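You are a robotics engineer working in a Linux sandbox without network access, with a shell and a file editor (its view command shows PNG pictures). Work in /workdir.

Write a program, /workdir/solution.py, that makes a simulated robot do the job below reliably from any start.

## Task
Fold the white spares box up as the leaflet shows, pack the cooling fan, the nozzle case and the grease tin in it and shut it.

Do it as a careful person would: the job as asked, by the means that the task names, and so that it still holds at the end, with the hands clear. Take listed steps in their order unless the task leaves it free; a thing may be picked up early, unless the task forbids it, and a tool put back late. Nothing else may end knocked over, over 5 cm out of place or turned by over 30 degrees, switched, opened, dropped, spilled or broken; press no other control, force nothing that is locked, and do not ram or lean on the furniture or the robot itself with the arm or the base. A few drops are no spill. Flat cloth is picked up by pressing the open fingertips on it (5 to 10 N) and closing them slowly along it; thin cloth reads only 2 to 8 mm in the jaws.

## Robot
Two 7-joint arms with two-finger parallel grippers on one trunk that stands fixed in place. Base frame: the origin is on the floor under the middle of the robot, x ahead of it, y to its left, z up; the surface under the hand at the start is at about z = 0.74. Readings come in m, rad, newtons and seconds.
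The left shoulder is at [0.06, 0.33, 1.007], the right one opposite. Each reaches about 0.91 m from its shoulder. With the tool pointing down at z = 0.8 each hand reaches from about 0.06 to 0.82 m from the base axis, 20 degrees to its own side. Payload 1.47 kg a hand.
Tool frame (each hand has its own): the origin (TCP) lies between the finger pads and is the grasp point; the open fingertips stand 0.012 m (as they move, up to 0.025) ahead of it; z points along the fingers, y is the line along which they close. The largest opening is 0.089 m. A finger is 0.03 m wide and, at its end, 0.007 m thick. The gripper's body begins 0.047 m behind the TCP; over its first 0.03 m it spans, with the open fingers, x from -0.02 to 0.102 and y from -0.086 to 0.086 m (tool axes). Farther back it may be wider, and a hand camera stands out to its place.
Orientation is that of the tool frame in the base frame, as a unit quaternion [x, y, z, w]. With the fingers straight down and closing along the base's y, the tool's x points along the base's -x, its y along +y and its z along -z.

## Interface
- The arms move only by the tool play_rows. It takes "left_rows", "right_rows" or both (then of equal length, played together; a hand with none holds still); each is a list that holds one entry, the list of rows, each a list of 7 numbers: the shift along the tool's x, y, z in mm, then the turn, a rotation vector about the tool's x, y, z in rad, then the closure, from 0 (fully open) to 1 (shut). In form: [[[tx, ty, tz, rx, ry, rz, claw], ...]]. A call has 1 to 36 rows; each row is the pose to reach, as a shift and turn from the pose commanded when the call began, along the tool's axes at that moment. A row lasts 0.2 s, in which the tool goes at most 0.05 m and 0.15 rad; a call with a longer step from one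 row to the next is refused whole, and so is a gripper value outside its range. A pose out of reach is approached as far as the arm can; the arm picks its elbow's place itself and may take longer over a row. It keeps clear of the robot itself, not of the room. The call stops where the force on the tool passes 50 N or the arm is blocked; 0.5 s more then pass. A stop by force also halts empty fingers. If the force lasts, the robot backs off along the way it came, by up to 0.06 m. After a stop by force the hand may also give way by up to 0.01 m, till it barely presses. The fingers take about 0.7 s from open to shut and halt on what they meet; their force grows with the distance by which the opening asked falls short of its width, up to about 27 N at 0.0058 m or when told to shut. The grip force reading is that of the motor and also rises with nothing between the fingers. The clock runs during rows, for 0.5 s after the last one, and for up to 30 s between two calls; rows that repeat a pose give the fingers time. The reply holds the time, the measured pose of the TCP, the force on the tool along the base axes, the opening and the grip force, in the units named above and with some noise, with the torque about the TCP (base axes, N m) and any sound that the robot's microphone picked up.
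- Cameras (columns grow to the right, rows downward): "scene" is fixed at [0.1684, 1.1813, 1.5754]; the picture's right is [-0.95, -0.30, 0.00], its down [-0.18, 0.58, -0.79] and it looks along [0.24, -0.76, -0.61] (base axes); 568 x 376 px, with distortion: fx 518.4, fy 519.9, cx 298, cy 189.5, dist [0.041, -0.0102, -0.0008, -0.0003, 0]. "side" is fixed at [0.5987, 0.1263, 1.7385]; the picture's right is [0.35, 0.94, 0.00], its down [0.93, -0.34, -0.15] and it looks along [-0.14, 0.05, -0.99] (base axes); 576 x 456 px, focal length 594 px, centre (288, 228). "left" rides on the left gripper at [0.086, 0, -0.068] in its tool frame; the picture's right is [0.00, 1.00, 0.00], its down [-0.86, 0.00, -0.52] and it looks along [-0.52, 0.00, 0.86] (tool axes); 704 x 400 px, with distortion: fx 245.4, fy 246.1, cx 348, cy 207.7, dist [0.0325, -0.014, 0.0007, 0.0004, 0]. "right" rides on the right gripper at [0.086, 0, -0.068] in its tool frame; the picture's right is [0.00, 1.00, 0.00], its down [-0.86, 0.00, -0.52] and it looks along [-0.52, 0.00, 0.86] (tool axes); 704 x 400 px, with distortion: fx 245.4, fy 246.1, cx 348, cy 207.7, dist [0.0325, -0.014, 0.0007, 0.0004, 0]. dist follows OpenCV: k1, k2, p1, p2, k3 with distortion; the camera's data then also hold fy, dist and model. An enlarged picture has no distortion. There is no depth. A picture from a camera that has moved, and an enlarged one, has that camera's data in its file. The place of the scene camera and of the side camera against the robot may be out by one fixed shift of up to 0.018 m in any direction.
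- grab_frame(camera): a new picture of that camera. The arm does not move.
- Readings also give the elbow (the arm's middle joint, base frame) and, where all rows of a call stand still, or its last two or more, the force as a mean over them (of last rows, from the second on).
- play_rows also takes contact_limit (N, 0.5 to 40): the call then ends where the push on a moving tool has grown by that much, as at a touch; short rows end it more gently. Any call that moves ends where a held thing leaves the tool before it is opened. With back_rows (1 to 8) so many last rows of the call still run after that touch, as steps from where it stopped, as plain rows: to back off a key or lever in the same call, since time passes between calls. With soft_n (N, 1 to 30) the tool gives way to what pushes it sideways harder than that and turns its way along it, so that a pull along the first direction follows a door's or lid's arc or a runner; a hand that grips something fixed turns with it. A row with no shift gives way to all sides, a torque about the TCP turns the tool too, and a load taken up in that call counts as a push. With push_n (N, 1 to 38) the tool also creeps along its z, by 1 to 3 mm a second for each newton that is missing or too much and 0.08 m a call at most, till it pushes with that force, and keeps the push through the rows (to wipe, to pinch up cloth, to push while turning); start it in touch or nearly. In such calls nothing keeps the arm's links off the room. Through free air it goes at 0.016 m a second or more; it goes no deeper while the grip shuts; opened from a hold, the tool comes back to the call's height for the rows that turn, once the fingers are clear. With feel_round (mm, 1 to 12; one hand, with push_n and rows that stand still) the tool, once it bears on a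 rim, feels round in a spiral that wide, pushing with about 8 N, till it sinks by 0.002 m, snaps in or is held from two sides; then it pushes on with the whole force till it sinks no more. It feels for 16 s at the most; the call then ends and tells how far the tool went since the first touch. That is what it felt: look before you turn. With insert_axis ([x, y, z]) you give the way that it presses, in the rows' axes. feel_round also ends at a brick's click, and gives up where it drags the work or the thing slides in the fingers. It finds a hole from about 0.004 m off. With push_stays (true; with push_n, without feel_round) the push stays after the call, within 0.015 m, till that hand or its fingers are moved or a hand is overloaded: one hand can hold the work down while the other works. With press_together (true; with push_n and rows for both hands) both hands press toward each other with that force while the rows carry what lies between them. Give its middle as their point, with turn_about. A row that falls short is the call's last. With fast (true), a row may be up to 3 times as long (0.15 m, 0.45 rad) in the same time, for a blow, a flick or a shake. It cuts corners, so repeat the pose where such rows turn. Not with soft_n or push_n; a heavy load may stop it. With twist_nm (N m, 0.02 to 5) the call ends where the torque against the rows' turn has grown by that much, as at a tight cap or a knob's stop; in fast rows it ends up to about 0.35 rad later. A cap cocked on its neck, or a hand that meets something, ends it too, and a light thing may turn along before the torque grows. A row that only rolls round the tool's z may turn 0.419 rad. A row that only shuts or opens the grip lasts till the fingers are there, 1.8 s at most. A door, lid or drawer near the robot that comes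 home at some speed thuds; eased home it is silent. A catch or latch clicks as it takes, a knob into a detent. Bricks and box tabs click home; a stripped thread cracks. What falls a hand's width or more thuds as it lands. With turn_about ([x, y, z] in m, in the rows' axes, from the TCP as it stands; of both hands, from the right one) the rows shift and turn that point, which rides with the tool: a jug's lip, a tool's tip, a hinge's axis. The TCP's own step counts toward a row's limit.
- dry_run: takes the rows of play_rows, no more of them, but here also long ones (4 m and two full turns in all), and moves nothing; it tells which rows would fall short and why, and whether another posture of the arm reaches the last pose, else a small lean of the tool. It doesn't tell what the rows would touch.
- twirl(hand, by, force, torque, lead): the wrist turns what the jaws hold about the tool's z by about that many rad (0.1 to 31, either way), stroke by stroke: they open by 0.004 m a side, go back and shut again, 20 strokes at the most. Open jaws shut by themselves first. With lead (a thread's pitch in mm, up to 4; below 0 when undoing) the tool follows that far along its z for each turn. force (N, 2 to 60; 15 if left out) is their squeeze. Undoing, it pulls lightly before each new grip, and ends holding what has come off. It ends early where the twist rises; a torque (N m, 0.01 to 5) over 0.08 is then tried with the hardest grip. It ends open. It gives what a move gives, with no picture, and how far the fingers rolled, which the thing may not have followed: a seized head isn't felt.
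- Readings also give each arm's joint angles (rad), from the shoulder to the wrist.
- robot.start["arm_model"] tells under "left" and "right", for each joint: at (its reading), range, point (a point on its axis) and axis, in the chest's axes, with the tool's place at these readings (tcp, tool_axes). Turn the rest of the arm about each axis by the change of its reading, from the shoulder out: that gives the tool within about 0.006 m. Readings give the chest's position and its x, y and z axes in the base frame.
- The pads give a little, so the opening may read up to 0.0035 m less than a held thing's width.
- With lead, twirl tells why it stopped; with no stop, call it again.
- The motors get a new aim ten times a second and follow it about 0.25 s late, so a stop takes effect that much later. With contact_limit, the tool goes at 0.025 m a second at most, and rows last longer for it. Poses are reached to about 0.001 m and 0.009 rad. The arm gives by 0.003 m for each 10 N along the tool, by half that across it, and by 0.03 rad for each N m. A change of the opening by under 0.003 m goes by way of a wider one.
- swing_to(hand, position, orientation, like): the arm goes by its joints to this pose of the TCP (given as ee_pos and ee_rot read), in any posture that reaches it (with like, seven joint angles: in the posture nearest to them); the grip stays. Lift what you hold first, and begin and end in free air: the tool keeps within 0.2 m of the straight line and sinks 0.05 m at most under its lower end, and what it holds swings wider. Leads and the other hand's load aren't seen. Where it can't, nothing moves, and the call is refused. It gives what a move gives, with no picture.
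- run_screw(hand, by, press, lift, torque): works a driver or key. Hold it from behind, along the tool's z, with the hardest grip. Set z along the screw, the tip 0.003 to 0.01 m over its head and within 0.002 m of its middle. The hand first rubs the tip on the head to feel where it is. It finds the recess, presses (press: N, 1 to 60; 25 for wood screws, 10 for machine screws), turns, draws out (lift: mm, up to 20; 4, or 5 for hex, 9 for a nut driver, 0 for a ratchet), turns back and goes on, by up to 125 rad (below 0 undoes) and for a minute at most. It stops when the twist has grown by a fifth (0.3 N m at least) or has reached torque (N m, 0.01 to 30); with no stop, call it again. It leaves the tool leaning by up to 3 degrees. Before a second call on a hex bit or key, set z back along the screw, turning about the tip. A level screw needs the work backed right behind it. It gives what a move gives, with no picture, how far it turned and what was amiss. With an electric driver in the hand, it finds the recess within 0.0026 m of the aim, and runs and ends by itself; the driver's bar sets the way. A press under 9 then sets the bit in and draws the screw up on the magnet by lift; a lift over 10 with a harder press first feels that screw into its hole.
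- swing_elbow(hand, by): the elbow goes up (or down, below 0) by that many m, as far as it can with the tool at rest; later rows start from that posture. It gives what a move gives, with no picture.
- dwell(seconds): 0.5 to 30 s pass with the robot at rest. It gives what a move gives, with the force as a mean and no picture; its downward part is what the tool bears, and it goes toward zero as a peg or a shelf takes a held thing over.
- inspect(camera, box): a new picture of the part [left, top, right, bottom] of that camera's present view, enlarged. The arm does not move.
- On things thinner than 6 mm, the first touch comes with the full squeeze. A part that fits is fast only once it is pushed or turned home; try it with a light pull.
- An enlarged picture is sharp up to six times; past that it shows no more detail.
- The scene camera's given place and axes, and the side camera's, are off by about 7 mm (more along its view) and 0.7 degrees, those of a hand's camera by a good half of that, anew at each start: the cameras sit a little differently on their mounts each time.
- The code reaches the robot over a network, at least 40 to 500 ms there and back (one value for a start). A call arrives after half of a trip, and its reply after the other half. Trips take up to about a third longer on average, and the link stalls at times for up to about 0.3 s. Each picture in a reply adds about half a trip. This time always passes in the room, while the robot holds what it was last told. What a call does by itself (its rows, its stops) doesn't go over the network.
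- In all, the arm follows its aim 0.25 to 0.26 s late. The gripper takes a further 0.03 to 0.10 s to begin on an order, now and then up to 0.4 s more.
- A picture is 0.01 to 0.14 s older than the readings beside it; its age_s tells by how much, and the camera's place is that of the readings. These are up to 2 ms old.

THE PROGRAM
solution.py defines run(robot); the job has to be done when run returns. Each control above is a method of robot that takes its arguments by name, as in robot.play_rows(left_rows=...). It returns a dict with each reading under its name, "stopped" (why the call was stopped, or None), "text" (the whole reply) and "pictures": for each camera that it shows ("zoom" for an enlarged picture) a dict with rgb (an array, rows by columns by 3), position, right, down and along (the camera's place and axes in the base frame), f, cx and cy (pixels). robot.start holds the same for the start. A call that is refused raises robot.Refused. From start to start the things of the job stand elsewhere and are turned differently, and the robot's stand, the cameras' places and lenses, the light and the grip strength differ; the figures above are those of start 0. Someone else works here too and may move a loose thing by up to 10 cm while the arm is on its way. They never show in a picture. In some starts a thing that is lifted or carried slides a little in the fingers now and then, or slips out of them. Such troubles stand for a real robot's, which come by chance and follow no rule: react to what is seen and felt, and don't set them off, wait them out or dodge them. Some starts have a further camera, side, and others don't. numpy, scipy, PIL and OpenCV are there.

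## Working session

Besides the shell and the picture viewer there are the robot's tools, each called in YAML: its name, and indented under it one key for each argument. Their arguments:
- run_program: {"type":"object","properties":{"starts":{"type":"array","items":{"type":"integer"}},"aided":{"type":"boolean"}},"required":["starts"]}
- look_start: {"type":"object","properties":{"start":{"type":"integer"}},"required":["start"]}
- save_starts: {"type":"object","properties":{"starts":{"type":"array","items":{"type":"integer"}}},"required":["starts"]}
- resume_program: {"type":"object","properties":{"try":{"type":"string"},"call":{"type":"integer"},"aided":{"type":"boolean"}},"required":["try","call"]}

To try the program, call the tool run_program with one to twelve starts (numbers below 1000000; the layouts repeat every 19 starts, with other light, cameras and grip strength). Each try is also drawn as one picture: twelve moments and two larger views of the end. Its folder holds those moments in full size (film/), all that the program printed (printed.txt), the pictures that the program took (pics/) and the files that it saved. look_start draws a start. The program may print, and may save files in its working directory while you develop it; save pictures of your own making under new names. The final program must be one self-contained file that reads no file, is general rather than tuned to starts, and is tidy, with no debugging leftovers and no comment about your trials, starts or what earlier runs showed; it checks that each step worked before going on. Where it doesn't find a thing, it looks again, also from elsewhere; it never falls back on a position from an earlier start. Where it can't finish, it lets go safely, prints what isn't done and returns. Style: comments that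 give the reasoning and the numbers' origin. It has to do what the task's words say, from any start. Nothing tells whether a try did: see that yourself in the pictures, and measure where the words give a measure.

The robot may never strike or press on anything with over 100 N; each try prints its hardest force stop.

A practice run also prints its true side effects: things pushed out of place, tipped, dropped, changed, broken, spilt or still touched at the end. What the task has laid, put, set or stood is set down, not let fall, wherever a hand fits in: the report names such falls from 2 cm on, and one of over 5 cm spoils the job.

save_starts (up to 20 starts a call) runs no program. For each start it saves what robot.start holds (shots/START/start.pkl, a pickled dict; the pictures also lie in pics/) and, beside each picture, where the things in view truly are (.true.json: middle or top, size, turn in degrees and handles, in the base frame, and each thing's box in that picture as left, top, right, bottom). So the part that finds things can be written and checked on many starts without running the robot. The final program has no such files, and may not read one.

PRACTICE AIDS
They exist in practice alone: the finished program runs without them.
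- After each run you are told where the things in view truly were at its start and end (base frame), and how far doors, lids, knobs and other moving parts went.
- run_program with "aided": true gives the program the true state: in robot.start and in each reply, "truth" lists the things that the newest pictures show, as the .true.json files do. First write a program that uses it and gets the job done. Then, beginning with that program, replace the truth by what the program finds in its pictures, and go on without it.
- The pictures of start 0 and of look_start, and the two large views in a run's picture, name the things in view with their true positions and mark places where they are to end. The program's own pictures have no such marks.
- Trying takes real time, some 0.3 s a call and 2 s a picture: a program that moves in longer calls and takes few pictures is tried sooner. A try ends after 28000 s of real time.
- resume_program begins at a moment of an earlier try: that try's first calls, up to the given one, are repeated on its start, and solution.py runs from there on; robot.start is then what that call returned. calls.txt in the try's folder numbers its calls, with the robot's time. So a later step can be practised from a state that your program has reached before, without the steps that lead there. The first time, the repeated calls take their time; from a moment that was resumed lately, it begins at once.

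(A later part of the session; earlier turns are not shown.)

```bash
cd /workdir && cat src/b_box.py src/c_see.py
```

```text
# ---------------------------------------------------------------------------------------------
# The box. Its frame lies on the table under the middle of its floor: y runs from the front wall
# to the lid, x to the right as seen from the front. Sizes are measured from enlarged pictures.
# ---------------------------------------------------------------------------------------------
TABLE = 740.0
CARD = 3.0
SIDES = {-1: 'left', 1: 'right'}
ENDS = {-1: 'front', 1: 'back'}


class Panel:
    """A convex piece of the flat blank. It leaves its parent at `hinge`, in the direction `out`."""

    def __init__(self, parent, hinge, out, corners):
        self.parent = parent
        self.frame = shift(*hinge) @ turn('z', out + 180)  # y along the crease, x toward the parent
        self.unframe = inv(shift(z=CARD / 2) @ self.frame)
        self.corners = cv2.convexHull(np.array(corners, np.float32))[:, 0].astype(float)
        self.width = -apply(inv(self.frame), np.c_[self.corners, 0 * self.corners[:, 0]])[:, 0].min()
        planes, marks = [(0, 0, 1, -CARD), (0, 0, -1, 0)], []
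        for a, b in zip(self.corners, np.roll(self.corners, -1, 0)):
            length = np.linalg.norm(b - a)
            along = (b - a) / length
            normal = vec(along[1], -along[0])
            planes.append((*normal, 0, -normal @ a))
            marks += [(*a + s * along, z, *normal, 0) for s in np.arange(2.5, length - 2, 4) for z in (0, CARD)]
        self.planes = np.array(planes, float)  # the two white faces, then the cut edges
        self.marks = np.array(marks)           # points round both faces, with their outward normals

    def bend(self, angle):
        return shift(z=CARD / 2) @ self.frame @ turn('y', angle) @ self.unframe


def make_panels():
    def across(*half):
        return [(s * x, y) for x, y in half for s in SIDES]

    panels = {
        'floor': Panel(None, (0, 0), 0, across((91.5, -81.5), (91.5, 81.5))),
        'front wall': Panel('floor', (0, -81.5), -90, across((93.5, -81.5), (93.5, -131))),
        'wall top': Panel('front wall', (0, -131), -90, across((93.5, -129.5), (93.5, -139))),  # with both bends
        'inner wall': Panel('wall top', (0, -137.5), -90, across((89.2, -137.5), (86.5, -185))),
        'back wall': Panel('floor', (0, 81.5), 90, across((91.7, 81.5), (91.7, 131))),
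        'lid': Panel('back wall', (0, 131), 90, across((88.2, 131), (88.2, 284))),
        'lid flap': Panel('lid', (0, 284), 90, across((83, 284), (71.5, 325.5)))}
    for s, side in SIDES.items():
        def mirrored(*corners):
            return [(s * x, y) for x, y in corners]

        panels[f'{side} side'] = Panel('floor', (s * 91.5, 0), 90 - 90 * s, mirrored(
            (91.5, -78.5), (141, -78.5), (141, 78.5), (91.5, 78.5)))
        panels[f'{side} lid wing'] = Panel('lid', (s * 88.2, 207), 90 - 90 * s, mirrored(
            (88.2, 135.5), (104.5, 145.5), (119.5, 163), (128.7, 182), (128.7, 262), (88.2, 277.5)))
        panels[f'{side} tab'] = Panel('inner wall', (s * 51, -185), -90, mirrored(
            (34, -185), (68, -185), (66, -188), (36, -188)))
        for e, end in ENDS.items():
            far = e * 137 - 1.5
            panels[f'{side} {end} ear'] = Panel(f'{side} side', (s * 116, e * 78.5), 90 * e, mirrored(
                (94.5, e * 78.5), (139.2, e * 78.5), (139.2, far - e * 20), (129.2, far), (94.5, far)))
    return panels


PANELS = make_panels()


class Box:
    """Where the box stands (x, y, yaw) and how far each panel is folded up from its parent."""

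    def __init__(self, place, angle=None):
        self.place = vec(*place)
        self.angle = dict(angle or dict.fromkeys(PANELS, 0.0))

    @property
    def pose(self):
        return shift(*self.place[:2], TABLE) @ turn('z', self.place[2])

    def poses(self):
        """For each panel, what takes its points from the flat blank to the base frame."""
        poses = {None: self.pose}
        for name, panel in PANELS.items():
            angle = self.angle[name]
            poses[name] = poses[panel.parent] @ panel.bend(angle) if angle else poses[panel.parent]
        del poses[None]
        return poses

    def cast(self, origin, rays):
        """For each ray, the number of the panel whose white face it meets first, else -1. An outer
        face that stands over the table is lit by it and looks brown as well."""
        nearest, white = np.full(len(rays), np.inf), np.full(len(rays), -1)
        for number, (name, pose) in enumerate(self.poses().items()):
            planes = PANELS[name].planes @ inv(pose)
            rate = rays @ planes[:, :3].T + 1e-12
            cross = -(planes[:, :3] @ origin + planes[:, 3]) / rate
            entry = np.where(rate < 0, cross, -np.inf)
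            first = entry.max(1)
            hit = (first > 0) & (first < nearest) & (first < np.where(rate > 0, cross, np.inf).min(1))
            nearest[hit] = first[hit]
            faces = 2 if pose[2, 2] < -0.6 or 'ear' in name or 'inner' in name else 1
            white[hit] = np.where(entry[hit].argmax(1) < faces, number, -1)
        return white


# ---------------------------------------------------------------------------------------------
# Seeing. Card and table are about equally bright, but log(blue / red), here "blueness", is 0.43
# higher on the card in any light or shadow. The card's cut edges are brown like the table.
# ---------------------------------------------------------------------------------------------
WHITE = 0.43
DARK = -1.6  # log brightness against the lit table below which a pixel is a finger, not a shadow


class Eye:
    """A hand's camera: how it sits on its mount (turn in degrees, shift) and how it sees the table."""

    def __init__(self):
        self.mount = np.zeros(6)
        self.table = None


class View:
    def __init__(self, picture, eye, fingers=()):
        self.eye = eye
        self.lens = np.array([[picture['f'], 0, picture['cx'] - 0.5],
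                              [0, picture.get('fy', picture['f']), picture['cy'] - 0.5], [0, 0, 1]])
        rgb = cv2.undistort(np.float32(picture['rgb']), self.lens, vec(*picture.get('dist', [0] * 5)))
        red, green, blue = np.log(cv2.GaussianBlur(rgb, (0, 0), 0.7) + 2).transpose(2, 0, 1)
        self.nominal = shift(*vec(*picture['position']) * 1000)
        self.nominal[:3, :3] = np.array([picture[axis] for axis in ('right', 'down', 'along')]).T
        colours = np.dstack([blue - red, green - red, red])
        bright = colours[red > np.percentile(red, 95) - 0.5]
        if eye.table is None:  # the bright pixels fall into two groups; the less blue one is the table
            split = bright[:, 0].mean()
            for _ in range(8):
                split = (np.median(bright[bright[:, 0] < split, 0]) + np.median(bright[bright[:, 0] >= split, 0])) / 2
            eye.table = np.median(bright[bright[:, 0] < split], 0)[:2]
        self.colours = np.float32(colours - [*eye.table, np.median(bright[:, 2])])  # all 0 on the lit table
        hidden = np.zeros(red.shape, np.uint8)
        for corners in fingers:
            cv2.fillConvexPoly(hidden, cv2.convexHull(np.int32(self.project(corners))), 1)
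        self.colours[cv2.dilate(hidden, np.ones((5, 5))) > 0] = np.nan

    @property
    def pose(self):
        mount = shift(*self.eye.mount[3:])
        mount[:3, :3] = Rotation.from_rotvec(self.eye.mount[:3], degrees=True).as_matrix()
        return self.nominal @ mount

    def project(self, points):
        seen = apply(inv(self.pose), points) @ self.lens.T
        return seen[..., :2] / np.maximum(seen[..., 2:], 1e-3)

    def rays(self, pixels):
        return np.c_[pixels, np.ones(len(pixels))] @ (self.pose[:3, :3] @ inv(self.lens)).T

    def at(self, pixels, channel):
        """Blueness (0), greenness (1) or log brightness (2) at those pixels; nan where unseen."""
        return map_coordinates(self.colours[..., channel], (pixels[..., 1], pixels[..., 0]), order=1, cval=np.nan)

    def whiteness(self, points):
        """1 on card, 0 on the table; nan where unseen, or too dark to tell, as on the fingers."""
        pixels = self.project(points)
        return np.where(self.at(pixels, 2) > -1.1, np.clip(self.at(pixels, 0) / WHITE, 0, 1), np.nan)


def grid(middle, half, step, z):
    """Points on a level square; rows run along y, columns along x."""
    line = np.arange(-half, half + 0.1, step)
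    x, y = np.meshgrid(middle[0] + line, middle[1] + line)
    return np.dstack([x, y, np.full_like(x, z)])


def mean_of(layers, unknown):
    layers = np.array(layers)
    count = np.isfinite(layers).sum(0)
    return np.where(count > 0, np.nansum(layers, 0) / np.maximum(count, 1), unknown)


def search(box, views, span, turns):
    """Puts the box where its outline matches best, within `span` of its place and those turns."""
    step, half = 4.0, 360
    points = grid(box.place, half, step, TABLE + CARD)
    origin = views[0].pose[:3, 3]
    shape = np.float32(box.cast(origin, points.reshape(-1, 3) - origin) >= 0).reshape(points.shape[:2])
    outline = shape - cv2.GaussianBlur(shape, (0, 0), 3)
    points = grid(box.place, half + span, step, TABLE + CARD)
    white = np.float32(mean_of([view.whiteness(points) for view in views], 0.5))
    found = []
    for angle in turns:
        turned = cv2.warpAffine(outline, cv2.getRotationMatrix2D((half / step,) * 2, -float(angle), 1), outline.shape)
        _, score, _, (i, j) = cv2.minMaxLoc(cv2.matchTemplate(white, turned, cv2.TM_CCORR))
        found.append((score, i * step - span, j * step - span, angle))
    box.place += max(found)[1:]


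def outline_in(box, view, names):
    """The points on the outline of those panels where that view should show white against brown:
    for each its panel, its place on the blank, its pixel and the outward normal in the picture."""
    poses, found = box.poses(), []
    for number, name in enumerate(PANELS):
        if name in names:
            marks = PANELS[name].marks
            above = apply(inv(poses[name]), view.pose[:3, 3])[2] > CARD / 2
            marks = marks[(marks[:, 2] > 0) == above]
            along = np.cross(marks[:, 3:], (0, 0, 1))
            pixel, ahead, beyond = (view.project(apply(poses[name], marks[:, :3] + d)) for d in (0, along, marks[:, 3:]))
            normal = (ahead - pixel)[:, ::-1] * (1, -1)
            normal *= np.sign(np.sum(normal * (beyond - pixel), 1, keepdims=True))
            normal /= np.linalg.norm(normal, axis=1, keepdims=True) + 1e-9
            found.append(np.c_[np.full(len(marks), number), marks[:, :3], pixel, normal])
    found = np.vstack(found)
    found = found[view.at(found[:, 4:6], 2) > DARK]
    inside, outside = (box.cast(view.pose[:3, 3], view.rays(found[:, 4:6] + d * found[:, 6:])) for d in (-1.5, 1.8))
    found = found[(inside == found[:, 0]) & (outside < 0)]
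    return found[:, 0].astype(int), found[:, 1:4], found[:, 4:6], found[:, 6:]


def edge_offsets(view, pixels, normals, reach):
    """How far along each normal the blueness drops most steeply; nan where it doesn't drop."""
    line = np.arange(-reach - 3, reach + 3.1, 0.5)
    probes = pixels[:, None] + line[:, None] * normals[:, None]
    lit = view.at(probes, 2) > DARK
    drop = -gaussian_filter1d(np.where(lit, view.at(probes, 0), np.nan), 1.2, order=1, truncate=3)
    a, b, c, line = drop[:, :-2], drop[:, 1:-1], drop[:, 2:], line[1:-1]
    # A step of a third of WHITE, blurred over a pixel or two, still drops by 0.02 in half a pixel.
    peaks = np.where((b > 0.02) & (b >= a) & (b > c) & (abs(line) <= reach), b / (1 + (line / reach) ** 2), 0)
    best = np.arange(len(peaks)), peaks.argmax(1)
    return np.where(peaks[best] > 0, (line + 0.25 * (a - c) / (a - 2 * b + c - 1e-9))[best], np.nan)


def fit(box, views, slack, eyes=()):
    """Moves the box, the panels in `slack` (name: likely error of its angle) and the mounts of those
    `eyes` till the outline lies on the edges in the views. Returns, for each view, how many outline
    points then lie within a pixel of an edge, and how many were in sight."""
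    count = 3 + len(slack)
    start = np.r_[box.place, [box.angle[name] for name in slack], np.zeros(6 * len(eyes))]
    spread = np.r_[10, 10, 4, list(slack.values()), [0.5, 0.5, 0.5, 4, 4, 4] * len(eyes)]

    def misses(values):
        box.place = values[:3].copy()
        box.angle.update(zip(slack, values[3:]))
        for eye, mount in zip(eyes, values[count:].reshape(-1, 6)):
            eye.mount = mount.copy()
        poses = np.array(list(box.poses().values()))
        return [np.sum((view.project(np.einsum('nij,nj->ni', poses[panel, :3], marks)) - edge) * normal, 1)
                for view, (panel, marks, edge, normal, _) in zip(views, matches)]

    def costs(values, scale):
        """Far misses count less (Cauchy). Neighbouring points err together, so each counts a third."""
        miss = np.concatenate(misses(values))
        return np.r_[np.sign(miss) * scale * np.sqrt(np.log1p((miss / scale) ** 2)), 3 * (values - start) / spread]

    values = np.concatenate([start[:count], *(eye.mount for eye in eyes)])
    for reach in (9, 6, 3, 2):
        matches = []
        for view in views:
            panel, marks, pixels, normals = outline_in(box, view, PANELS)
            offset = edge_offsets(view, pixels, normals, reach)
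            ok = np.isfinite(offset)
            matches.append((panel[ok], np.c_[marks, np.ones(len(ok))][ok],
                            (pixels + offset[:, None] * normals)[ok], normals[ok], len(ok)))
        values = least_squares(costs, values, x_scale=spread, xtol=1e-4, ftol=1e-4, args=(reach / 4,)).x
    return [(int(np.sum(abs(miss) < 1)), match[-1]) for miss, match in zip(misses(values), matches)]


def sweep(box, view, name, angles):
    """Sets that panel to the angle at which the view shows most of its outline, and its children's."""
    family = [name]
    for other, panel in PANELS.items():
        if panel.parent in family:
            family.append(other)
    scores = []
    for box.angle[name] in angles:
        offset = edge_offsets(view, *outline_in(box, view, family)[2:], 2.5)
        scores.append(np.sum(np.where(np.isfinite(offset), 1 - (offset / 3) ** 2, -0.3)))
    box.angle[name] = float(angles[int(np.argmax(scores))])
```

```bash
cd /workdir && cat src/d_table.py src/i_poses.py
```

```text
# ---------------------------------------------------------------------------------------------
# The table, the leaflet and the three spares
# ---------------------------------------------------------------------------------------------
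SPARE_HEIGHT = 20.0
SPARES = {'nozzle case': (78, 46), 'cooling fan': (50, 50), 'grease tin': (45, 45)}


def strongest_step(points, values, angles):
    """The straight line across which a map rises most: a frame on it, its x along the rise."""
    slope = np.dstack(np.gradient(cv2.GaussianBlur(np.float32(values), (0, 0), 1))[::-1])
    steep = np.linalg.norm(slope, axis=2) > 0.02
    found = []
    for angle in angles:
        way = vec(cos(angle), sin(angle))
        rise, edges = np.histogram(points[steep][:, :2] @ way, np.arange(-1500, 1500), weights=slope[steep] @ way)
        rise = gaussian_filter1d(rise, 4)
        found.append((rise.max(), angle, edges[rise.argmax()] + 0.5))
    _, angle, offset = max(found)
    return turn('z', angle) @ shift(offset, 0, TABLE)


class Room:
    """The table's near edge and its two ends, and the leaflet's foot, from views of the flat blank."""

    def __init__(self, views, box):
        points = grid((500, 150), 680, 4, TABLE)
        votes = np.zeros(points.shape[:2])
        for view in views:
            blue, green, bright = (view.at(view.project(points), channel) for channel in range(3))
            votes += (abs(blue) < 0.16) & (abs(green) < 0.05) & (bright > -0.6)
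        blank = box.cast(vec(*box.place[:2], 1e5), points.reshape(-1, 3) - (*box.place[:2], 1e5)) >= 0
        votes[cv2.dilate(np.uint8(blank.reshape(votes.shape)), np.ones((3, 3))) > 0] = len(views)
        votes = cv2.morphologyEx(votes, cv2.MORPH_CLOSE, np.ones((5, 5)))
        near = strongest_step(points, votes, np.arange(-40, 40, 0.5))
        heading = np.degrees(np.arctan2(near[1, 0], near[0, 0]))
        self.edges = [near] + [strongest_step(points, votes * (apply(inv(near), points)[..., 0] < 300), [heading + a])
                               for a in (90, -90)]
        hidden = (votes == 0) & (self.on_table(points) > 15)
        self.leaflet = strongest_step(points, hidden & (apply(inv(near), points)[..., 0] < 640), heading + np.arange(-40, 40, 0.5))
        depth, along = apply(inv(self.leaflet), points[hidden])[:, :2].T
        along = np.sort(along[abs(depth - 16) < 10])
        self.leaflet_ends = max(np.split(along, np.flatnonzero(np.diff(along) > 12) + 1), key=len)[[0, -1]]

    def on_table(self, points):
        """How far inside the table's edges the points are."""
        return np.min([apply(inv(edge), points)[..., 0] for edge in self.edges], 0)

    def off_leaflet(self, points):
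        """How far the points are from the leaflet, a tent 265 high whose face leans back 1 in 2."""
        depth, along, height = np.moveaxis(apply(inv(self.leaflet), points), -1, 0)
        return np.max([(height / 2 - depth) * 0.89, height - 265,
                       self.leaflet_ends[0] - along, along - self.leaflet_ends[1]], 0)


def find_spares(views, room, middle, half):
    """The spares near `middle`, each as (x, y, direction of its length). A point belongs to a
    spare's footprint if the views show the spare's colour both there and near its height over it.
    Only the tin's lid is blue: its body mirrors the table."""
    step = 1.5
    low = grid(middle, half, step, TABLE + 2)
    layers = []
    for view in views:
        tints = []
        for points in (low, low + (0, 0, SPARE_HEIGHT - 4)):
            pixels = view.project(points)
            blue, green, bright = (view.at(pixels, channel) for channel in range(3))
            orange, azure = green < 0.3 * blue - 0.1, blue > 0.75
            tints.append(np.array([orange, (bright < -0.85) & (blue > -0.05) & ~orange & ~azure, azure]))
        tints[0][2] = True
        clear_of_fingers = pixels[..., 1] < view.lens[1, 2] + 0.17 * view.lens[1, 1]
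        layers.append(np.where(np.isfinite(blue) & clear_of_fingers, tints[0] & tints[1], np.nan))
    masks = (mean_of(layers, 0) > 0.45) & (room.on_table(low) > 0) & (room.off_leaflet(low) > 0)
    found = {}
    for (name, size), mask in zip(SPARES.items(), masks):
        mask = cv2.morphologyEx(np.uint8(mask), cv2.MORPH_CLOSE, np.ones((5, 5)))
        best = 8  # a blob whose sides are further out than this is something else, or partly hidden
        for contour in cv2.findContours(mask, cv2.RETR_EXTERNAL, cv2.CHAIN_APPROX_NONE)[0]:
            if len(contour) < 60:
                continue
            blob = cv2.drawContours(np.zeros_like(mask), [contour], -1, 1, -1)
            blob = cv2.morphologyEx(blob, cv2.MORPH_OPEN, cv2.getStructuringElement(cv2.MORPH_ELLIPSE, (5, 5))) > 0
            if blob.any():
                centre, sides, angle = cv2.minAreaRect(np.float32(low[blob][:, :2]))
                error = np.abs(np.sort(sides)[::-1] + step - size).max()
                if error < best:
                    best, found[name] = error, vec(*centre, angle + 90 * (sides[1] > sides[0]))
    return found


def off_spares(spares, points):
    """How far the points are from the nearest of those spares."""
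    distance = np.full(points.shape[:-1], 1000.0)
    for name, (x, y, angle) in spares.items():
        local = apply(inv(shift(x, y, TABLE) @ turn('z', angle)), points)
        outside = np.maximum(abs(local) - (SPARES[name][0] / 2, SPARES[name][1] / 2, SPARE_HEIGHT), 0)
        distance = np.minimum(distance, np.linalg.norm(outside, axis=-1))
    return distance


# ---------------------------------------------------------------------------------------------
# Hand poses, in the frame of the box or of one of its creases
# ---------------------------------------------------------------------------------------------
SHUT_TIP = np.array([(x, s * half, 25 - back) for x in (-15, 15) for s in (-1, 1)
                     for half, back in ((6, 0), (12.5, 10), (12.5, 22))])


def holding(arm, y, z=CARD, x=0.0):
    """Shut fingers on the card, the wrist leaning to the arm's own side, out of the other's way."""
    return put((x, y, z), facing(0, 30, 90 * arm.sign), tip())


def touching(point, normal, attitude):
    """The shut fingers against the face of a card whose middle plane passes `point`."""
    thickness = np.max(-(apply(attitude, SHUT_TIP) - apply(attitude, tip())) @ normal)
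    return put(point + (CARD / 2 + thickness) * normal, attitude, tip())


class Crease:
    """A panel that one open finger raises from the table and folds over with its pad. The frame lies
    under the crease, x toward the panel's parent. `side` (1 or -1) is where along y the camera is."""

    def __init__(self, name, side, y=0.0, width=None):
        self.side = side
        self.frame = shift(y=y) @ PANELS[name].frame
        self.width = width or PANELS[name].width

    def attitude(self, back, roll=0.0, skew=0.0):
        return turn('z', self.side * skew) @ turn('y', -back) @ turn('x', -self.side * roll) @ facing(90 * self.side)

    def edge(self, angle):
        """The lower corner of the free edge, with the panel up by `angle`."""
        return vec(-self.width * cos(angle) - 1.5 * sin(angle), 0, 1.5 + self.width * sin(angle) - 1.5 * cos(angle))

    def pad(self, point, back, gap, finger=1):
        """The outer finger's (1) or the inner finger's (-1) pad tip at `point`, the wrist leaning back."""
        return self.frame @ put(point, self.attitude(back), tip(gap, -finger * self.side)), gap

    def corner(self, x, z, back=5.0, roll=-2.0, skew=3.0):
        """The outer fingertip's leading corner at (x, z); as given it is the lowest and touches first."""
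        return self.frame @ put((x, -15 * self.side, z), self.attitude(back, roll, skew), tip(OPEN, -self.side, -15))

    def landing(self, z=0.0):
        return self.corner(-self.width - 7, z)

    def arc(self, start, end):
        """The pad 9 below the free edge, from one angle to another. The fingers narrow as the panel
        comes over, so that the inner one stays off the holding hand."""
        way = []
        for angle in np.linspace(start, end, int(abs(end - start) / 8) + 2):
            slope = max(angle, 78)
            way.append(self.pad(self.edge(angle) - 9 * vec(-cos(slope), 0, sin(slope)),
                                np.interp(angle, [110, 150], [12, -3]), np.interp(angle, [60, 110], [OPEN, 30])))
        return way


CREASES = {'front wall': Crease('front wall', -1, width=103.5), 'lid flap': Crease('lid flap', 1),
           **{f'{side} side': Crease(f'{side} side', -s, 25) for s, side in SIDES.items()},
           **{f'{side} lid wing': Crease(f'{side} lid wing', -s, 33) for s, side in SIDES.items()}}


def on_ear(s, e, stand, angle):
    """Shut fingers on the outer face of the ear at corner (s, e), 36 from its crease and 9 above the
    floor's, where the push hardly bends the side that carries it. `stand` is that side's angle."""
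    up, inward, out = vec(s * cos(stand), 0, sin(stand)), vec(-s * sin(stand), 0, cos(stand)), vec(0, e, 0)
    point = vec(s * 91.5, e * 78.5, 1.5) + 9 * up + 36 * (out * cos(angle) + inward * sin(angle))
    return touching(point, out * sin(angle) - inward * cos(angle), facing(90 * e))


def on_side(s, angle):
    """Shut fingers on the outer face of a standing side, 35 up from its crease."""
    return touching(vec(s * (91.5 + 35 * cos(angle)), -45, 1.5 + 35 * sin(angle)),
                    vec(s * sin(angle), 0, -cos(angle)), facing(-90))


def behind_lid(y, z, lean, gap=0.0):
    """The left hand leaning back from the lid, the tip of its rear finger at (y, z)."""
    return put((0, y, z), facing(0, lean, 90), tip(gap, 1)), gap


def before_flap(y, z, lean=20.0):
    """The right hand leaning back from the front wall, the far edge of its shut tips at (y, z)."""
    return put((0, y, z), facing(-90, lean, -90), tip(0, 0, -15)), 0.0


def round_back_wall(angle, lean, gap=0.0):
    """On the lid's outer face, 180 from the back wall's crease, with both up by `angle`."""
    return behind_lid(81.5 + 180 * cos(angle), 1.5 + 180 * sin(angle), lean, gap)


def astride_flap(rise, gap, above=14.0):
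    """The left hand's fingers on both sides of the flap, with back wall and lid lifted by `rise`."""
    radius, lean = 202.5 - min(1.5, rise / 13), 12 - 0.7 * rise
    point = 0, 81.5 + radius * cos(rise) + above * sin(lean), 1.5 + radius * sin(rise) + above * cos(lean)
    return put(point, facing(0, lean, 90), tip(gap)), gap


def on_lid(gape, radius=86.0):
    """The left hand's rear finger on the lid, which is `gape` short of shut over an upright back wall."""
    return behind_lid(81.5 - radius * cos(gape) + 3 * sin(gape), 51 + radius * sin(gape) + 3 * cos(gape),
                      np.interp(gape, [24, 75], [27, 40]), OPEN)


def on_flap(gape, bend):
    """The right hand on the flap of that lid, 28 below its crease, with the flap bent by `bend`."""
    slope = bend - gape
    return before_flap(81.5 - 153 * cos(gape) - 28 * cos(slope) - 1.5 * sin(slope),
                       51 + 153 * sin(gape) - 28 * sin(slope) + 1.5 * cos(slope))


def gripping(name, x, y, camera, z):
    """Fingers down on both sides of a spare at (x, y), their tips at that z."""
    return put((x, y, z), facing(camera), tip(SPARES[name][1]))


def finger_points(gap):
    """Points all round both fingers near their tips, in the tool frame."""
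    return np.array([(x, s * (gap / 2 + out), tip_z(gap)) for x in (-15, 0, 15) for s in (-1, 1) for out in (0, 12)])


def off_tray(points):
    """How far the points (box frame) are from the folded tray's walls, and from the lid behind it."""
    x, y = abs(points[..., 0]), points[..., 1]
    return np.max([x - 93, -83 - y, y - 300, np.minimum(89 - x, 73 - abs(y))], 0)


# ---------------------------------------------------------------------------------------------
# Where the box should stand
# ---------------------------------------------------------------------------------------------


def tray_poses(left, right):
    """The outermost poses of folding the tray: (arm, pose, gap, whether the fingers need the table)."""
    return [(right, holding(right, -55), 0, True), (left, holding(left, 35), 0, True),
            (right, CREASES['front wall'].landing(), OPEN, True),
            *((left, CREASES[f'{side} side'].landing(), OPEN, True) for side in SIDES.values()),
            *((arm, on_ear(s, arm.sign, 88, -35), 0, False) for s in SIDES for arm in (left, right))]


def lid_poses(left, right):
    """The same for folding the lid, packing and shutting."""
    return [(right, holding(right, 170), 0, True), (left, *behind_lid(330, 30, 45), False),
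            (right, *before_flap(-40, 56, 0), False), (right, shift(40, 33, 90) @ facing(-90), 60, False),
            *((left, CREASES[name].landing(), OPEN, True) for name in ('left lid wing', 'right lid wing', 'lid flap'))]


class Stage:
    """Judges places for the box. An ease of 0 is just possible, and 1 is comfortable."""

    def __init__(self, box, room, spares):
        self.place, self.room, self.spares = box.place, room, spares
        self.outline = np.vstack([apply(inv(box.pose) @ pose, PANELS[name].marks[::8, :3])
                                  for name, pose in box.poses().items()])

    @staticmethod
    def at(spots, yaw, points):
        return apply(turn('z', yaw), points) + np.c_[spots, np.full(len(spots), TABLE)][:, None]

    def clearance(self, spots, yaw):
        outline = self.at(spots, yaw, self.outline)
        return np.array([self.room.off_leaflet(outline).min(1), off_spares(self.spares, outline).min(1)])

    def ease(self, poses, spots, yaw):
        ease = [*(self.clearance(spots, yaw) - 8) / 15]
        for arm, pose, gap, lands in poses:
            hand = self.at(spots, yaw, apply(pose, hand_points(gap)))
            stretch, roll = arm.posture(self.at(spots, yaw, [pose[:3, 3]])[:, 0], turn('z', yaw) @ pose)
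            longest = 600 if lands and not gap else 630  # pinning the card down takes a less stretched arm
            ease += [(longest - stretch) / 50, (stretch - 150) / 60, (180 - abs(roll)) / 20,
                     (self.room.off_leaflet(hand).min(1) - 8) / 20, (off_spares(self.spares, hand[:, :4]).min(1) - 10) / 15]
            if lands:
                ease.append((self.room.on_table(hand[:, :4]).min(1) - 5) / 15)
        return np.array(ease)

    def cost(self, poses, later, spots, yaw):
        """Grows as an ease falls short of 1, and steeply near 0. The later poses count less, since
        the box can be moved again for them."""
        ease = self.ease(poses, spots, yaw)
        cost = np.sum(np.clip(1 - ease, 0, None) ** 2 + 30 * np.clip(0.25 - ease, 0, None) ** 2, 0) + 0.3 * (yaw / 27) ** 2
        return cost + 0.3 * np.sum(np.clip(1 - self.ease(later, spots, yaw), 0, 1.5) ** 2, 0)

    def way_is_free(self, goal, grips):
        """Whether sliding straight there takes the box no nearer to anything than 6 mm, or than it is."""
        least = np.minimum(self.clearance(self.place[None, :2], self.place[2]) - 2, 6)
        for *spot, yaw in np.linspace(self.place, goal, 12)[1:]:
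            if np.any(self.clearance([spot], yaw) < least):
                return False
            for arm, pose in grips:
                point = self.at([spot], yaw, [pose[:3, 3]])[0, 0]
                if min(arm.to_spare(point, turn('z', yaw) @ pose)[0], self.room.on_table(point) - 20) < 0:
                    return False
        return True

    def better(self, poses, later, grips):
        """The easiest place that has a free way, or None if no place is much easier than the present one."""
        limit = self.cost(poses, later, self.place[None, :2], self.place[2])[0] - 0.6
        if limit < 0.3:
            return None
        spots, places = grid((450, 130), 200, 8, 0)[:, 12:-12, :2].reshape(-1, 2), []
        for yaw in np.arange(-27.0, 28, 3):
            free = spots[self.clearance(spots, yaw).min(0) > 6]
            cost = self.cost(poses, later, free, yaw) + np.linalg.norm(free - self.place[:2], axis=1) / 1000
            places += [(c, *spot, yaw) for c, spot in zip(cost, free) if c < limit]
        return next((vec(*place) for _, *place in sorted(places)[:600] if self.way_is_free(place, grips)), None)
```

```bash
cd /workdir && cat src/j_job.py
```

```text
# ---------------------------------------------------------------------------------------------
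# The job. Folded card springs back to about 0.55 of the most that it was bent (0.6 if it was held
# there a while), so what has to stand square is folded nearly flat first.
# ---------------------------------------------------------------------------------------------
HIGH = TABLE + 350  # the fingertips clear the leaflet
LOCKED = ('front wall', 'wall top', 'inner wall', 'left front ear', 'right front ear', 'left side', 'right side')
PLACES = {'nozzle case': (-40, 0), 'cooling fan': (40, -28), 'grease tin': (40, 33)}  # on the box's floor


class Job:
    def __init__(self, robot):
        self.rig = Rig(robot)
        self.left, self.right = self.rig.left, self.rig.right
        self.box = self.room = self.holder = self.carried = None
        self.spares, self.packed, self.locked = {}, set(), False

    # ----- looking -----

    def park(self, arm):
        arm.travel(shift(320, 470 * arm.sign, HIGH) @ facing(0), over=arm.pose[2, 3] - TABLE)

    def survey(self):
        """Three views by each hand, turned differently. They give the blank's place, the room and,
        since all six have to agree, how the cameras really sit on their mounts."""
        for arm in (self.left, self.right):
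            pose = arm.pose
            pose[:3, 3] = min(pose[0, 3], 400), pose[1, 3], HIGH
            arm.go(pose)
        self.left.go(shift(y=470 - self.left.pose[1, 3]) @ self.left.pose)
        for nudge in (0, 50, -50):
            views = []
            for arm, y in ((self.right, -50 + nudge), (self.left, 200 + nudge)):
                arm.swing(shift(330, y, HIGH) @ facing(180))
                views.append(arm.view())
                arm.follow([shift(410, y, HIGH) @ facing(-90 * arm.sign), shift(500, y, HIGH) @ facing(0)])
                views.append(arm.view())
                arm.go(shift(450, y + 120 * arm.sign, HIGH) @ facing(90 * arm.sign))
                views.append(arm.view())
                self.park(arm)
            box = Box((480, 150, 0))
            search(box, views, 320, np.arange(-180, 180, 3))
            fit(box, views, {}, (self.left.eye, self.right.eye))
            matches = fit(box, views, {}, (self.left.eye, self.right.eye))
            dev(self, 'survey', matches, self.left.eye.mount, self.right.eye.mount)  #D
            if all(good > max(60, 0.65 * seen) for good, seen in matches):
                self.box, self.room = box, Room(views, box)
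                self.spares = find_spares(views, self.room, (500, -30), 390)
                return
            for arm in (self.left, self.right):
                arm.eye.mount = np.zeros(6)
        raise Trouble('the flat blank was not found')

    def look(self, arm, y=None, moved=None):
        """Finds the box anew, from above that y of it or from where the hand is. `moved` gives, for
        panels that were just worked on, the range of angles in which they are to be sought."""
        for attempt in range(3):
            if y is not None or attempt:
                height = max(230, self.rig.ceiling + 20) + 40 * attempt
                spot = shift(-30 * (attempt == 2), 100 * arm.sign if y is None else y, height)
                arm.perch(self.box.pose @ spot @ facing(90 * arm.sign), over=200)
            view, fits = arm.view(), []
            for span in (0, 120):  # first where it was; then, in case it has been moved, all around
                box = Box(self.box.place, self.box.angle)
                if span:
                    search(box, [view], span, np.arange(-21, 22, 3))
                fit(box, [view], self.slack(box))
                for name, (low, high) in (moved or {}).items():
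                    sweep(box, view, name, np.arange(low, high + 1, 3))
                (good, seen), = fit(box, [view], self.slack(box))
                dev(self, f'look {arm.side} {y} {span} {good}/{seen}', box=box, view=view)  #D
                fits.append((good, seen, box))
                if good > 0.7 * seen:
                    break
            good, seen, box = max(fits, key=lambda found: found[0])
            if good > max(50, 0.5 * seen):  # the other hand may hide a good part of the outline
                self.box = box
                return view
        raise Trouble('the box is not to be seen')

    def slack(self, box):
        """How many degrees each folded panel may have moved unseen."""
        return {name: 4.0 for name, angle in box.angle.items() if angle and not (self.locked and name in LOCKED)}

    def persist(self, arm, action, check, complaint, tries=4):
        """Does the action till the check finds it done."""
        for _ in range(tries):
            try:
                action()
            except Trouble as why:
                print(f'Trying again, as {why}.')
                arm.rise(110, speed=50)
            if check():
                return
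        raise Trouble(complaint)

    # ----- moving and holding the box -----

    def stage(self, poses, later=()):
        """Slides the box, a finger of each hand on it, to where there is room and reach for those poses."""
        for attempt in range(9):
            self.spot(self.look(self.right, -150), apply(self.box.pose, (0, -230, 0)), 300)
            self.seek_all()
            stage = Stage(self.box, self.room, self.spares)
            inner = max((0, -45, 45), key=lambda x: min(45, self.room.on_table(apply(self.box.pose, (x, 225, 0)))))
            grips = [(arm, put((*point, CARD), facing(0), tip()))
                     for arm, point in ((self.left, (inner, 225)), (self.right, (0, -45)))]
            goal = stage.better(poses, later, grips)
            dev(self, 'ease', stage.ease(poses, self.box.place[None, :2], self.box.place[2]).min(), 'goal', goal)  #D
            if goal is None or attempt == 8:
                break
            try:
                self.drag(goal, grips)
            except Trouble as why:
                print(f'The slide was cut short, as {why}.')
            for arm, _ in grips:
                arm.rise(110, speed=80)
        if attempt:
            self.park(self.left)
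        if stage.ease(poses, self.box.place[None, :2], self.box.place[2]).min() < -0.4:
            raise Trouble('there is no room on the table to fold the box')

    def drag(self, goal, grips):
        """The fingers hold the card little better than the table does, so it follows them only
        about two thirds of the way, and they go a little beyond the goal."""
        for arm, pose in grips:
            arm.travel(self.box.pose @ shift(z=90) @ pose, 0)
        start = self.box.place
        self.look(self.right)
        if np.abs(self.box.place - start).max() > 10:
            return
        for arm, pose in grips:
            arm.go(self.box.pose @ shift(z=6) @ pose, speed=100, rest=1)
            arm.go(arm.aim, rest=6, loaded=True, push=vec(0, 0, -13))
        move = 1.15 * (goal - start)
        move /= max(1, *np.abs(move) / (100, 100, 24))
        count = int(np.abs(move / (5, 5, 1.2)).max()) + 1
        moves = [Box(place).pose @ inv(Box(start).pose) for place in np.linspace(start, start + move, count + 1)[1:]]
        rows = {key: rows for arm, _ in grips for key, rows in arm.rows([(step @ arm.aim, 0.0) for step in moves]).items()}
        self.rig.call('play_rows', **rows)
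        dev(self, 'drag to', self.left.force, self.right.force)  #D
        self.box.place = start + 0.6 * move

    def hold(self, arm, y, force, other_y):
        """Pins the card to the table at that y. The other hand then looks from above `other_y`."""
        other = self.left if arm is self.right else self.right
        for _ in range(3):
            arm.travel(self.box.pose @ holding(arm, y, 110), 0)
            self.look(arm)
            self.holder = arm, force
            try:
                arm.follow([self.box.pose @ holding(arm, y, height) for height in (70, 9)], speed=80, rest=2)
                arm.go(arm.aim, rest=6, loaded=True, push=vec(0, 0, -force), push_stays=True)
                self.brace(vec(0, 0, 0))
            except Trouble as why:
                print(f'Trying again more lightly, as {why}.')
                force *= 0.8
                self.release(park=False)
                continue
            self.look(other, other_y)
            miss = apply(inv(self.box.pose) @ arm.pose, tip()) - (0, y, CARD)
            dev(self, 'hold', miss, arm.force)  #D
            if np.abs(miss).max() < 12:
                return
            self.release(park=False)
        raise Trouble('the box could not be held down')

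    def brace(self, side_force):
        """The holding arm is springy (0.7 mm per N), so the card would slide before the finger took
        any load. It leans against the coming push beforehand, till it feels that force (box frame)."""
        arm, force = self.holder
        for _ in range(3):
            excess = (arm.force - self.box.pose[:3, :3] @ side_force) * (1, 1, 0)
            if np.linalg.norm(excess) < 2.5 and arm.force[2] > 0.7 * force:
                return
            arm.go(shift(*excess * 0.65) @ arm.aim, speed=20, rest=3, loaded=True, push=vec(0, 0, -force), push_stays=True)

    def release(self, park=True):
        arm, self.holder = self.holder[0], None
        arm.rise(60, speed=50)
        if park:
            self.park(arm)

    # ----- folding -----

    def flick(self, arm, crease, top, force):
        """Gets a finger under a panel that lies on the table. The tip lands beside it, presses on its
        3 mm edge, takes the edge up by friction, rolls its other corner under it and lifts it to `top`."""
        box = self.box.pose
        frame, inward = box @ crease.frame, (box @ crease.frame)[:3, 0]

        def corner(pose):
            return apply(inv(frame) @ pose, tip(OPEN, -crease.side, -15))[[0, 2]]

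        arm.travel(box @ crease.landing(70), OPEN)
        arm.go(box @ crease.landing(4), speed=100, rest=1)
        arm.go(arm.aim, loaded=True, rest=4, push=vec(0, 0, -5))
        table = corner(arm.pose)[1]
        dev(self, 'landed', corner(arm.pose), frame[:3, :3].T @ arm.force)  #D
        if table > 2.5:
            raise Trouble('the finger landed on something')
        for _ in range(4):  # the arm gives 0.3 mm per N; a tip that bears hard sticks short of the edge
            arm.go(shift(z=0.3 * (arm.force[2] - 3) - 0.6) @ arm.aim, loaded=True, rest=7, push=inward * force)
            dev(self, 'edge', corner(arm.pose), frame[:3, :3].T @ arm.force)  #D
            if arm.force[2] < 7 and corner(arm.pose)[0] > -crease.width - 4 or corner(arm.pose)[0] > 5 - crease.width:
                break
        arm.go(shift(z=7 + 0.3 * arm.force[2]) @ arm.aim, loaded=True, speed=15, rest=1, push=inward * force)
        dev(self, 'lift', corner(arm.pose), frame[:3, :3].T @ arm.force)  #D
        roll = np.degrees(np.arcsin(np.clip((corner(arm.pose)[1] - table + 0.5) / 30, 0.1, 0.3)))
        x, z = corner(arm.aim)
        arm.follow([box @ crease.corner(x, z, 5, roll - 2, 3), box @ crease.corner(x, z + 1, 8, roll, 1),
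                    box @ crease.corner(x, z + 2, 12, roll, -1)], loaded=True, push=inward * force)
        dev(self, 'roll', corner(arm.pose), frame[:3, :3].T @ arm.force)  #D
        first = np.degrees(np.arcsin(8 / crease.width))
        arm.follow([shift(*frame[:3, :3] @ (crease.edge(angle) - crease.edge(first))) @ arm.aim
                    for angle in np.linspace(first, top, 9)[1:]], loaded=True)
        dev(self, 'up', corner(arm.pose), frame[:3, :3].T @ arm.force)  #D
        if arm.force @ inward > -1.5:
            raise Trouble('the edge slipped off the finger')
        arm.aim = shift(*inward * 0.55 * force) @ arm.pose

    def play(self, arm, way, **options):
        """Follows a way that is given in the box's frame."""
        return arm.follow([(self.box.pose @ pose, gap) for pose, gap in way], **options)

    def get_behind(self, arm, crease, angle):
        """Brings the outer finger down beside a panel that stands off the table, to below its edge."""
        arm.travel(self.box.pose @ crease.pad((-crease.width - 9, 0, max(4, crease.edge(angle)[2] - 14)), 12, OPEN)[0], OPEN)

    def fold(self, name, end, wait, least, look_y):
        """Folds a side, a wing or the lid's flap over to `end`, till it stays up by `least`."""
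        arm, crease = self.left, CREASES[name]
        ears = [other for other, panel in PANELS.items() if panel.parent == name]

        def action():
            self.brace(crease.frame[:3, 0] * 3.5)
            start = self.box.angle[name]
            if start < 20:
                self.flick(arm, crease, 45, 9)
                start = 58
            else:
                self.get_behind(arm, crease, start)
            self.play(arm, crease.arc(start, end), loaded=True, speed=50, rest=1)
            if wait:
                self.rig.call('dwell', seconds=wait)
            dev(self, 'held', (self.box.pose @ crease.frame)[:3, :3].T @ arm.force)  #D
            back = [(pose, arm.gap) for pose, _ in crease.arc(end, 75)[1:-2]]
            self.play(arm, back + [crease.pad((-25, 0, 100), 5, arm.gap)], speed=80, loaded=True)
            self.box.angle.update({name: 0.56 * end}, **dict.fromkeys(ears, -18.0))  # the floor's neighbours splay the ears

        def check():
            self.look(arm, look_y, {name: (0, 120), **dict.fromkeys(ears, (-45, 9))})
            return self.box.angle[name] >= least

        self.persist(arm, action, check, f'the {name} does not stay up', tries=5)

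    def fold_ear(self, arm, s):
        """Turns an ear in past square: short of that it would jam the wall that closes over it."""
        name, side = f'{SIDES[s]} {ENDS[arm.sign]} ear', f'{SIDES[s]} side'

        def action():
            stand, start = min(self.box.angle[side], 90) - 3, self.box.angle[name] - 35 if self.box.angle[name] > 20 else -52
            way = [(on_ear(s, arm.sign, stand, angle), 0.0) for angle in np.linspace(start, 167, 16)]
            arm.travel(self.box.pose @ shift(z=60) @ way[0][0], 0)
            self.play(arm, way[:1], speed=100)
            self.play(arm, way, loaded=True, speed=80, rest=2)
            self.rig.call('dwell', seconds=15)
            dev(self, 'ear held', self.box.pose[:3, :3].T @ arm.force)  #D
            back = [(on_ear(s, arm.sign, stand, angle), 0.0) for angle in (150, 125, 100, 70)]
            self.play(arm, back + [(shift(z=85) @ back[-1][0], 0.0)], speed=100)
            self.box.angle[name] = 97.0

        def check():
            self.look(arm, 70 * arm.sign, {side: (72, 102), name: (-45, 126)})
            return self.box.angle[name] >= 89

        self.persist(arm, action, check, f'the {name} does not stay in')

    def square_side(self, s):
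        """Turning its ears leans a side outward; a push from outside sets it upright again."""
        arm, name = self.right, f'{SIDES[s]} side'

        def action():
            arm.travel(self.box.pose @ shift(z=60) @ on_side(s, 60), 0)
            self.play(arm, [(on_side(s, 60), 0.0)], speed=100)
            self.play(arm, [(on_side(s, angle), 0.0) for angle in (80, 96)], speed=40, rest=2, loaded=True)
            dev(self, 'square', self.box.pose[:3, :3].T @ arm.force)  #D
            self.play(arm, [(on_side(s, 70), 0.0), (shift(z=65) @ on_side(s, 65), 0.0)], speed=60, loaded=True)

        def check():
            self.look(arm, -70, {name: (72, 102)})
            return self.box.angle[name] >= 83

        if self.box.angle[name] < 87:
            self.persist(arm, action, check, f'the {name} leans outward', tries=3)

    def raise_front(self):
        """Stands the front wall up against the ears and starts the two creases of its top."""
        arm, crease = self.right, CREASES['front wall']

        def action():
            self.brace(vec(0, 3, 0))
            if self.box.angle['front wall'] < 12:
                self.flick(arm, crease, 35, 7)
            else:
                self.get_behind(arm, crease, self.box.angle['front wall'])
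            way = [crease.pad(crease.edge(a) * 100 / crease.width - 11 * vec(-cos(max(a, 78)), 0, sin(max(a, 78))), 12, OPEN)
                   for a in np.linspace(45, 100, 8)]
            way += [crease.pad((2 + 40 * sin(a) - 1.5 * cos(a), 0, 53 + 40 * cos(a) + 1.5 * sin(a)), 12, gap)
                    for a, gap in ((30, 70), (45, 55), (55, 45))]
            self.play(arm, way, loaded=True, speed=60, rest=5)
            self.play(arm, [crease.pad((0, 0, 118), 12, 45)], speed=80)
            self.box.angle.update({'front wall': 47.0, 'wall top': 16.0, 'inner wall': 1.0})

        def check():
            self.look(arm, -110, {'front wall': (0, 81), 'wall top': (0, 60)})
            return self.box.angle['front wall'] > 35

        self.persist(arm, action, check, 'the front wall does not come up', tries=5)

    def tuck_in(self):
        """Rolls the inner wall over the ears and down. The inner finger leads: it stands the front
        wall up, lays the inner wall over and slides down it, while the outer finger comes to back the
        front wall. Closing the fingers then presses the three layers together."""
        arm, crease = self.right, CREASES['front wall']

        def lead(x, z, back, gap):
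            return crease.pad((x, 0, z), back, gap, finger=-1)

        def over(angle):
            """On the inner wall, which has tipped from upright by `angle` round the top of the ears."""
            radius = np.interp(angle, [0, 90, 150], [34, 39, 41])
            x = np.interp(angle, [90, 150], [0, 6.5]) + radius * sin(angle) - 1.5 * cos(angle)
            back = np.interp(angle, [60, 90, 120, 150], [40, 30, 18, 6])
            gap = 48 if angle < 100 else (x + 1.5 + np.interp(angle, [100, 120, 180], [3, 0, -1])) / cos(back)
            return lead(x, 51 + radius * cos(angle) + 1.5 * sin(angle), back, gap)

        arm.travel(self.box.pose @ lead(-95, 125, 20, 48)[0], 48)
        self.play(arm, [lead(-85, 125, 20, 48), lead(-75, 80, 40, 48)], speed=100)
        self.play(arm, [lead(-45, 72, 40, 48), lead(-14, 82, 40, 48)], speed=60, loaded=True)
        self.play(arm, [over(angle) for angle in (30, 60, 80, 95)], speed=50, loaded=True)
        dev(self, 'over 95', self.box.pose[:3, :3].T @ arm.force, arm.width)  #D
        self.play(arm, [over(angle) for angle in (110, 125, 140, 153)], speed=40, loaded=True, rest=2)
        dev(self, 'over 153', self.box.pose[:3, :3].T @ arm.force, arm.width)  #D
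        try:
            for x, z, back in ((30, 11, 3), (33, 7, 0), (35, 3, 0)):
                self.play(arm, [lead(x, z, back, x + 2.5)], speed=20, loaded=True, rest=1)
                dev(self, 'down', self.box.pose[:3, :3].T @ arm.force, arm.width)  #D
                if np.linalg.norm(arm.force) > 20:
                    raise Trouble('the inner wall jams')
            for gap in (28, 22, 16, 10, 0):
                self.play(arm, [(lead(max(gap, 9.5) - 1.5, 4.5, 0, max(gap, 9.5))[0], gap)], speed=20, loaded=True, rest=2)
                dev(self, 'close', self.box.pose[:3, :3].T @ arm.force, arm.width)  #D
            if arm.width > 12:  # wall, ear and inner wall lie 9.5 thick
                raise Trouble('the inner wall is not home')
        finally:
            arm.go(arm.aim, max(25.0, arm.width + 10), loaded=True, rest=3)
        arm.rise(95, speed=80)

    def seat(self):
        """Presses the doubled wall down till its two tabs have clicked into the floor."""
        arm, crease = self.right, CREASES['front wall']
        for y in (0, 45, -45):
            arm.travel(self.box.pose @ crease.pad((3.3, y, 72), 0, 0)[0], 0)
            self.play(arm, [crease.pad((3.3, y, 57), 0, 0)], speed=40, rest=1)
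            for force in (8, 16, 25):
                arm.go(arm.aim, loaded=True, rest=5, push=vec(0, 0, -force))
            dev(self, 'seat', self.rig.clicks, apply(inv(self.box.pose) @ arm.pose, tip()))  #D
            arm.rise(95, speed=60)
            if self.rig.clicks >= 2:
                return
        raise Trouble('the tabs did not click')
```

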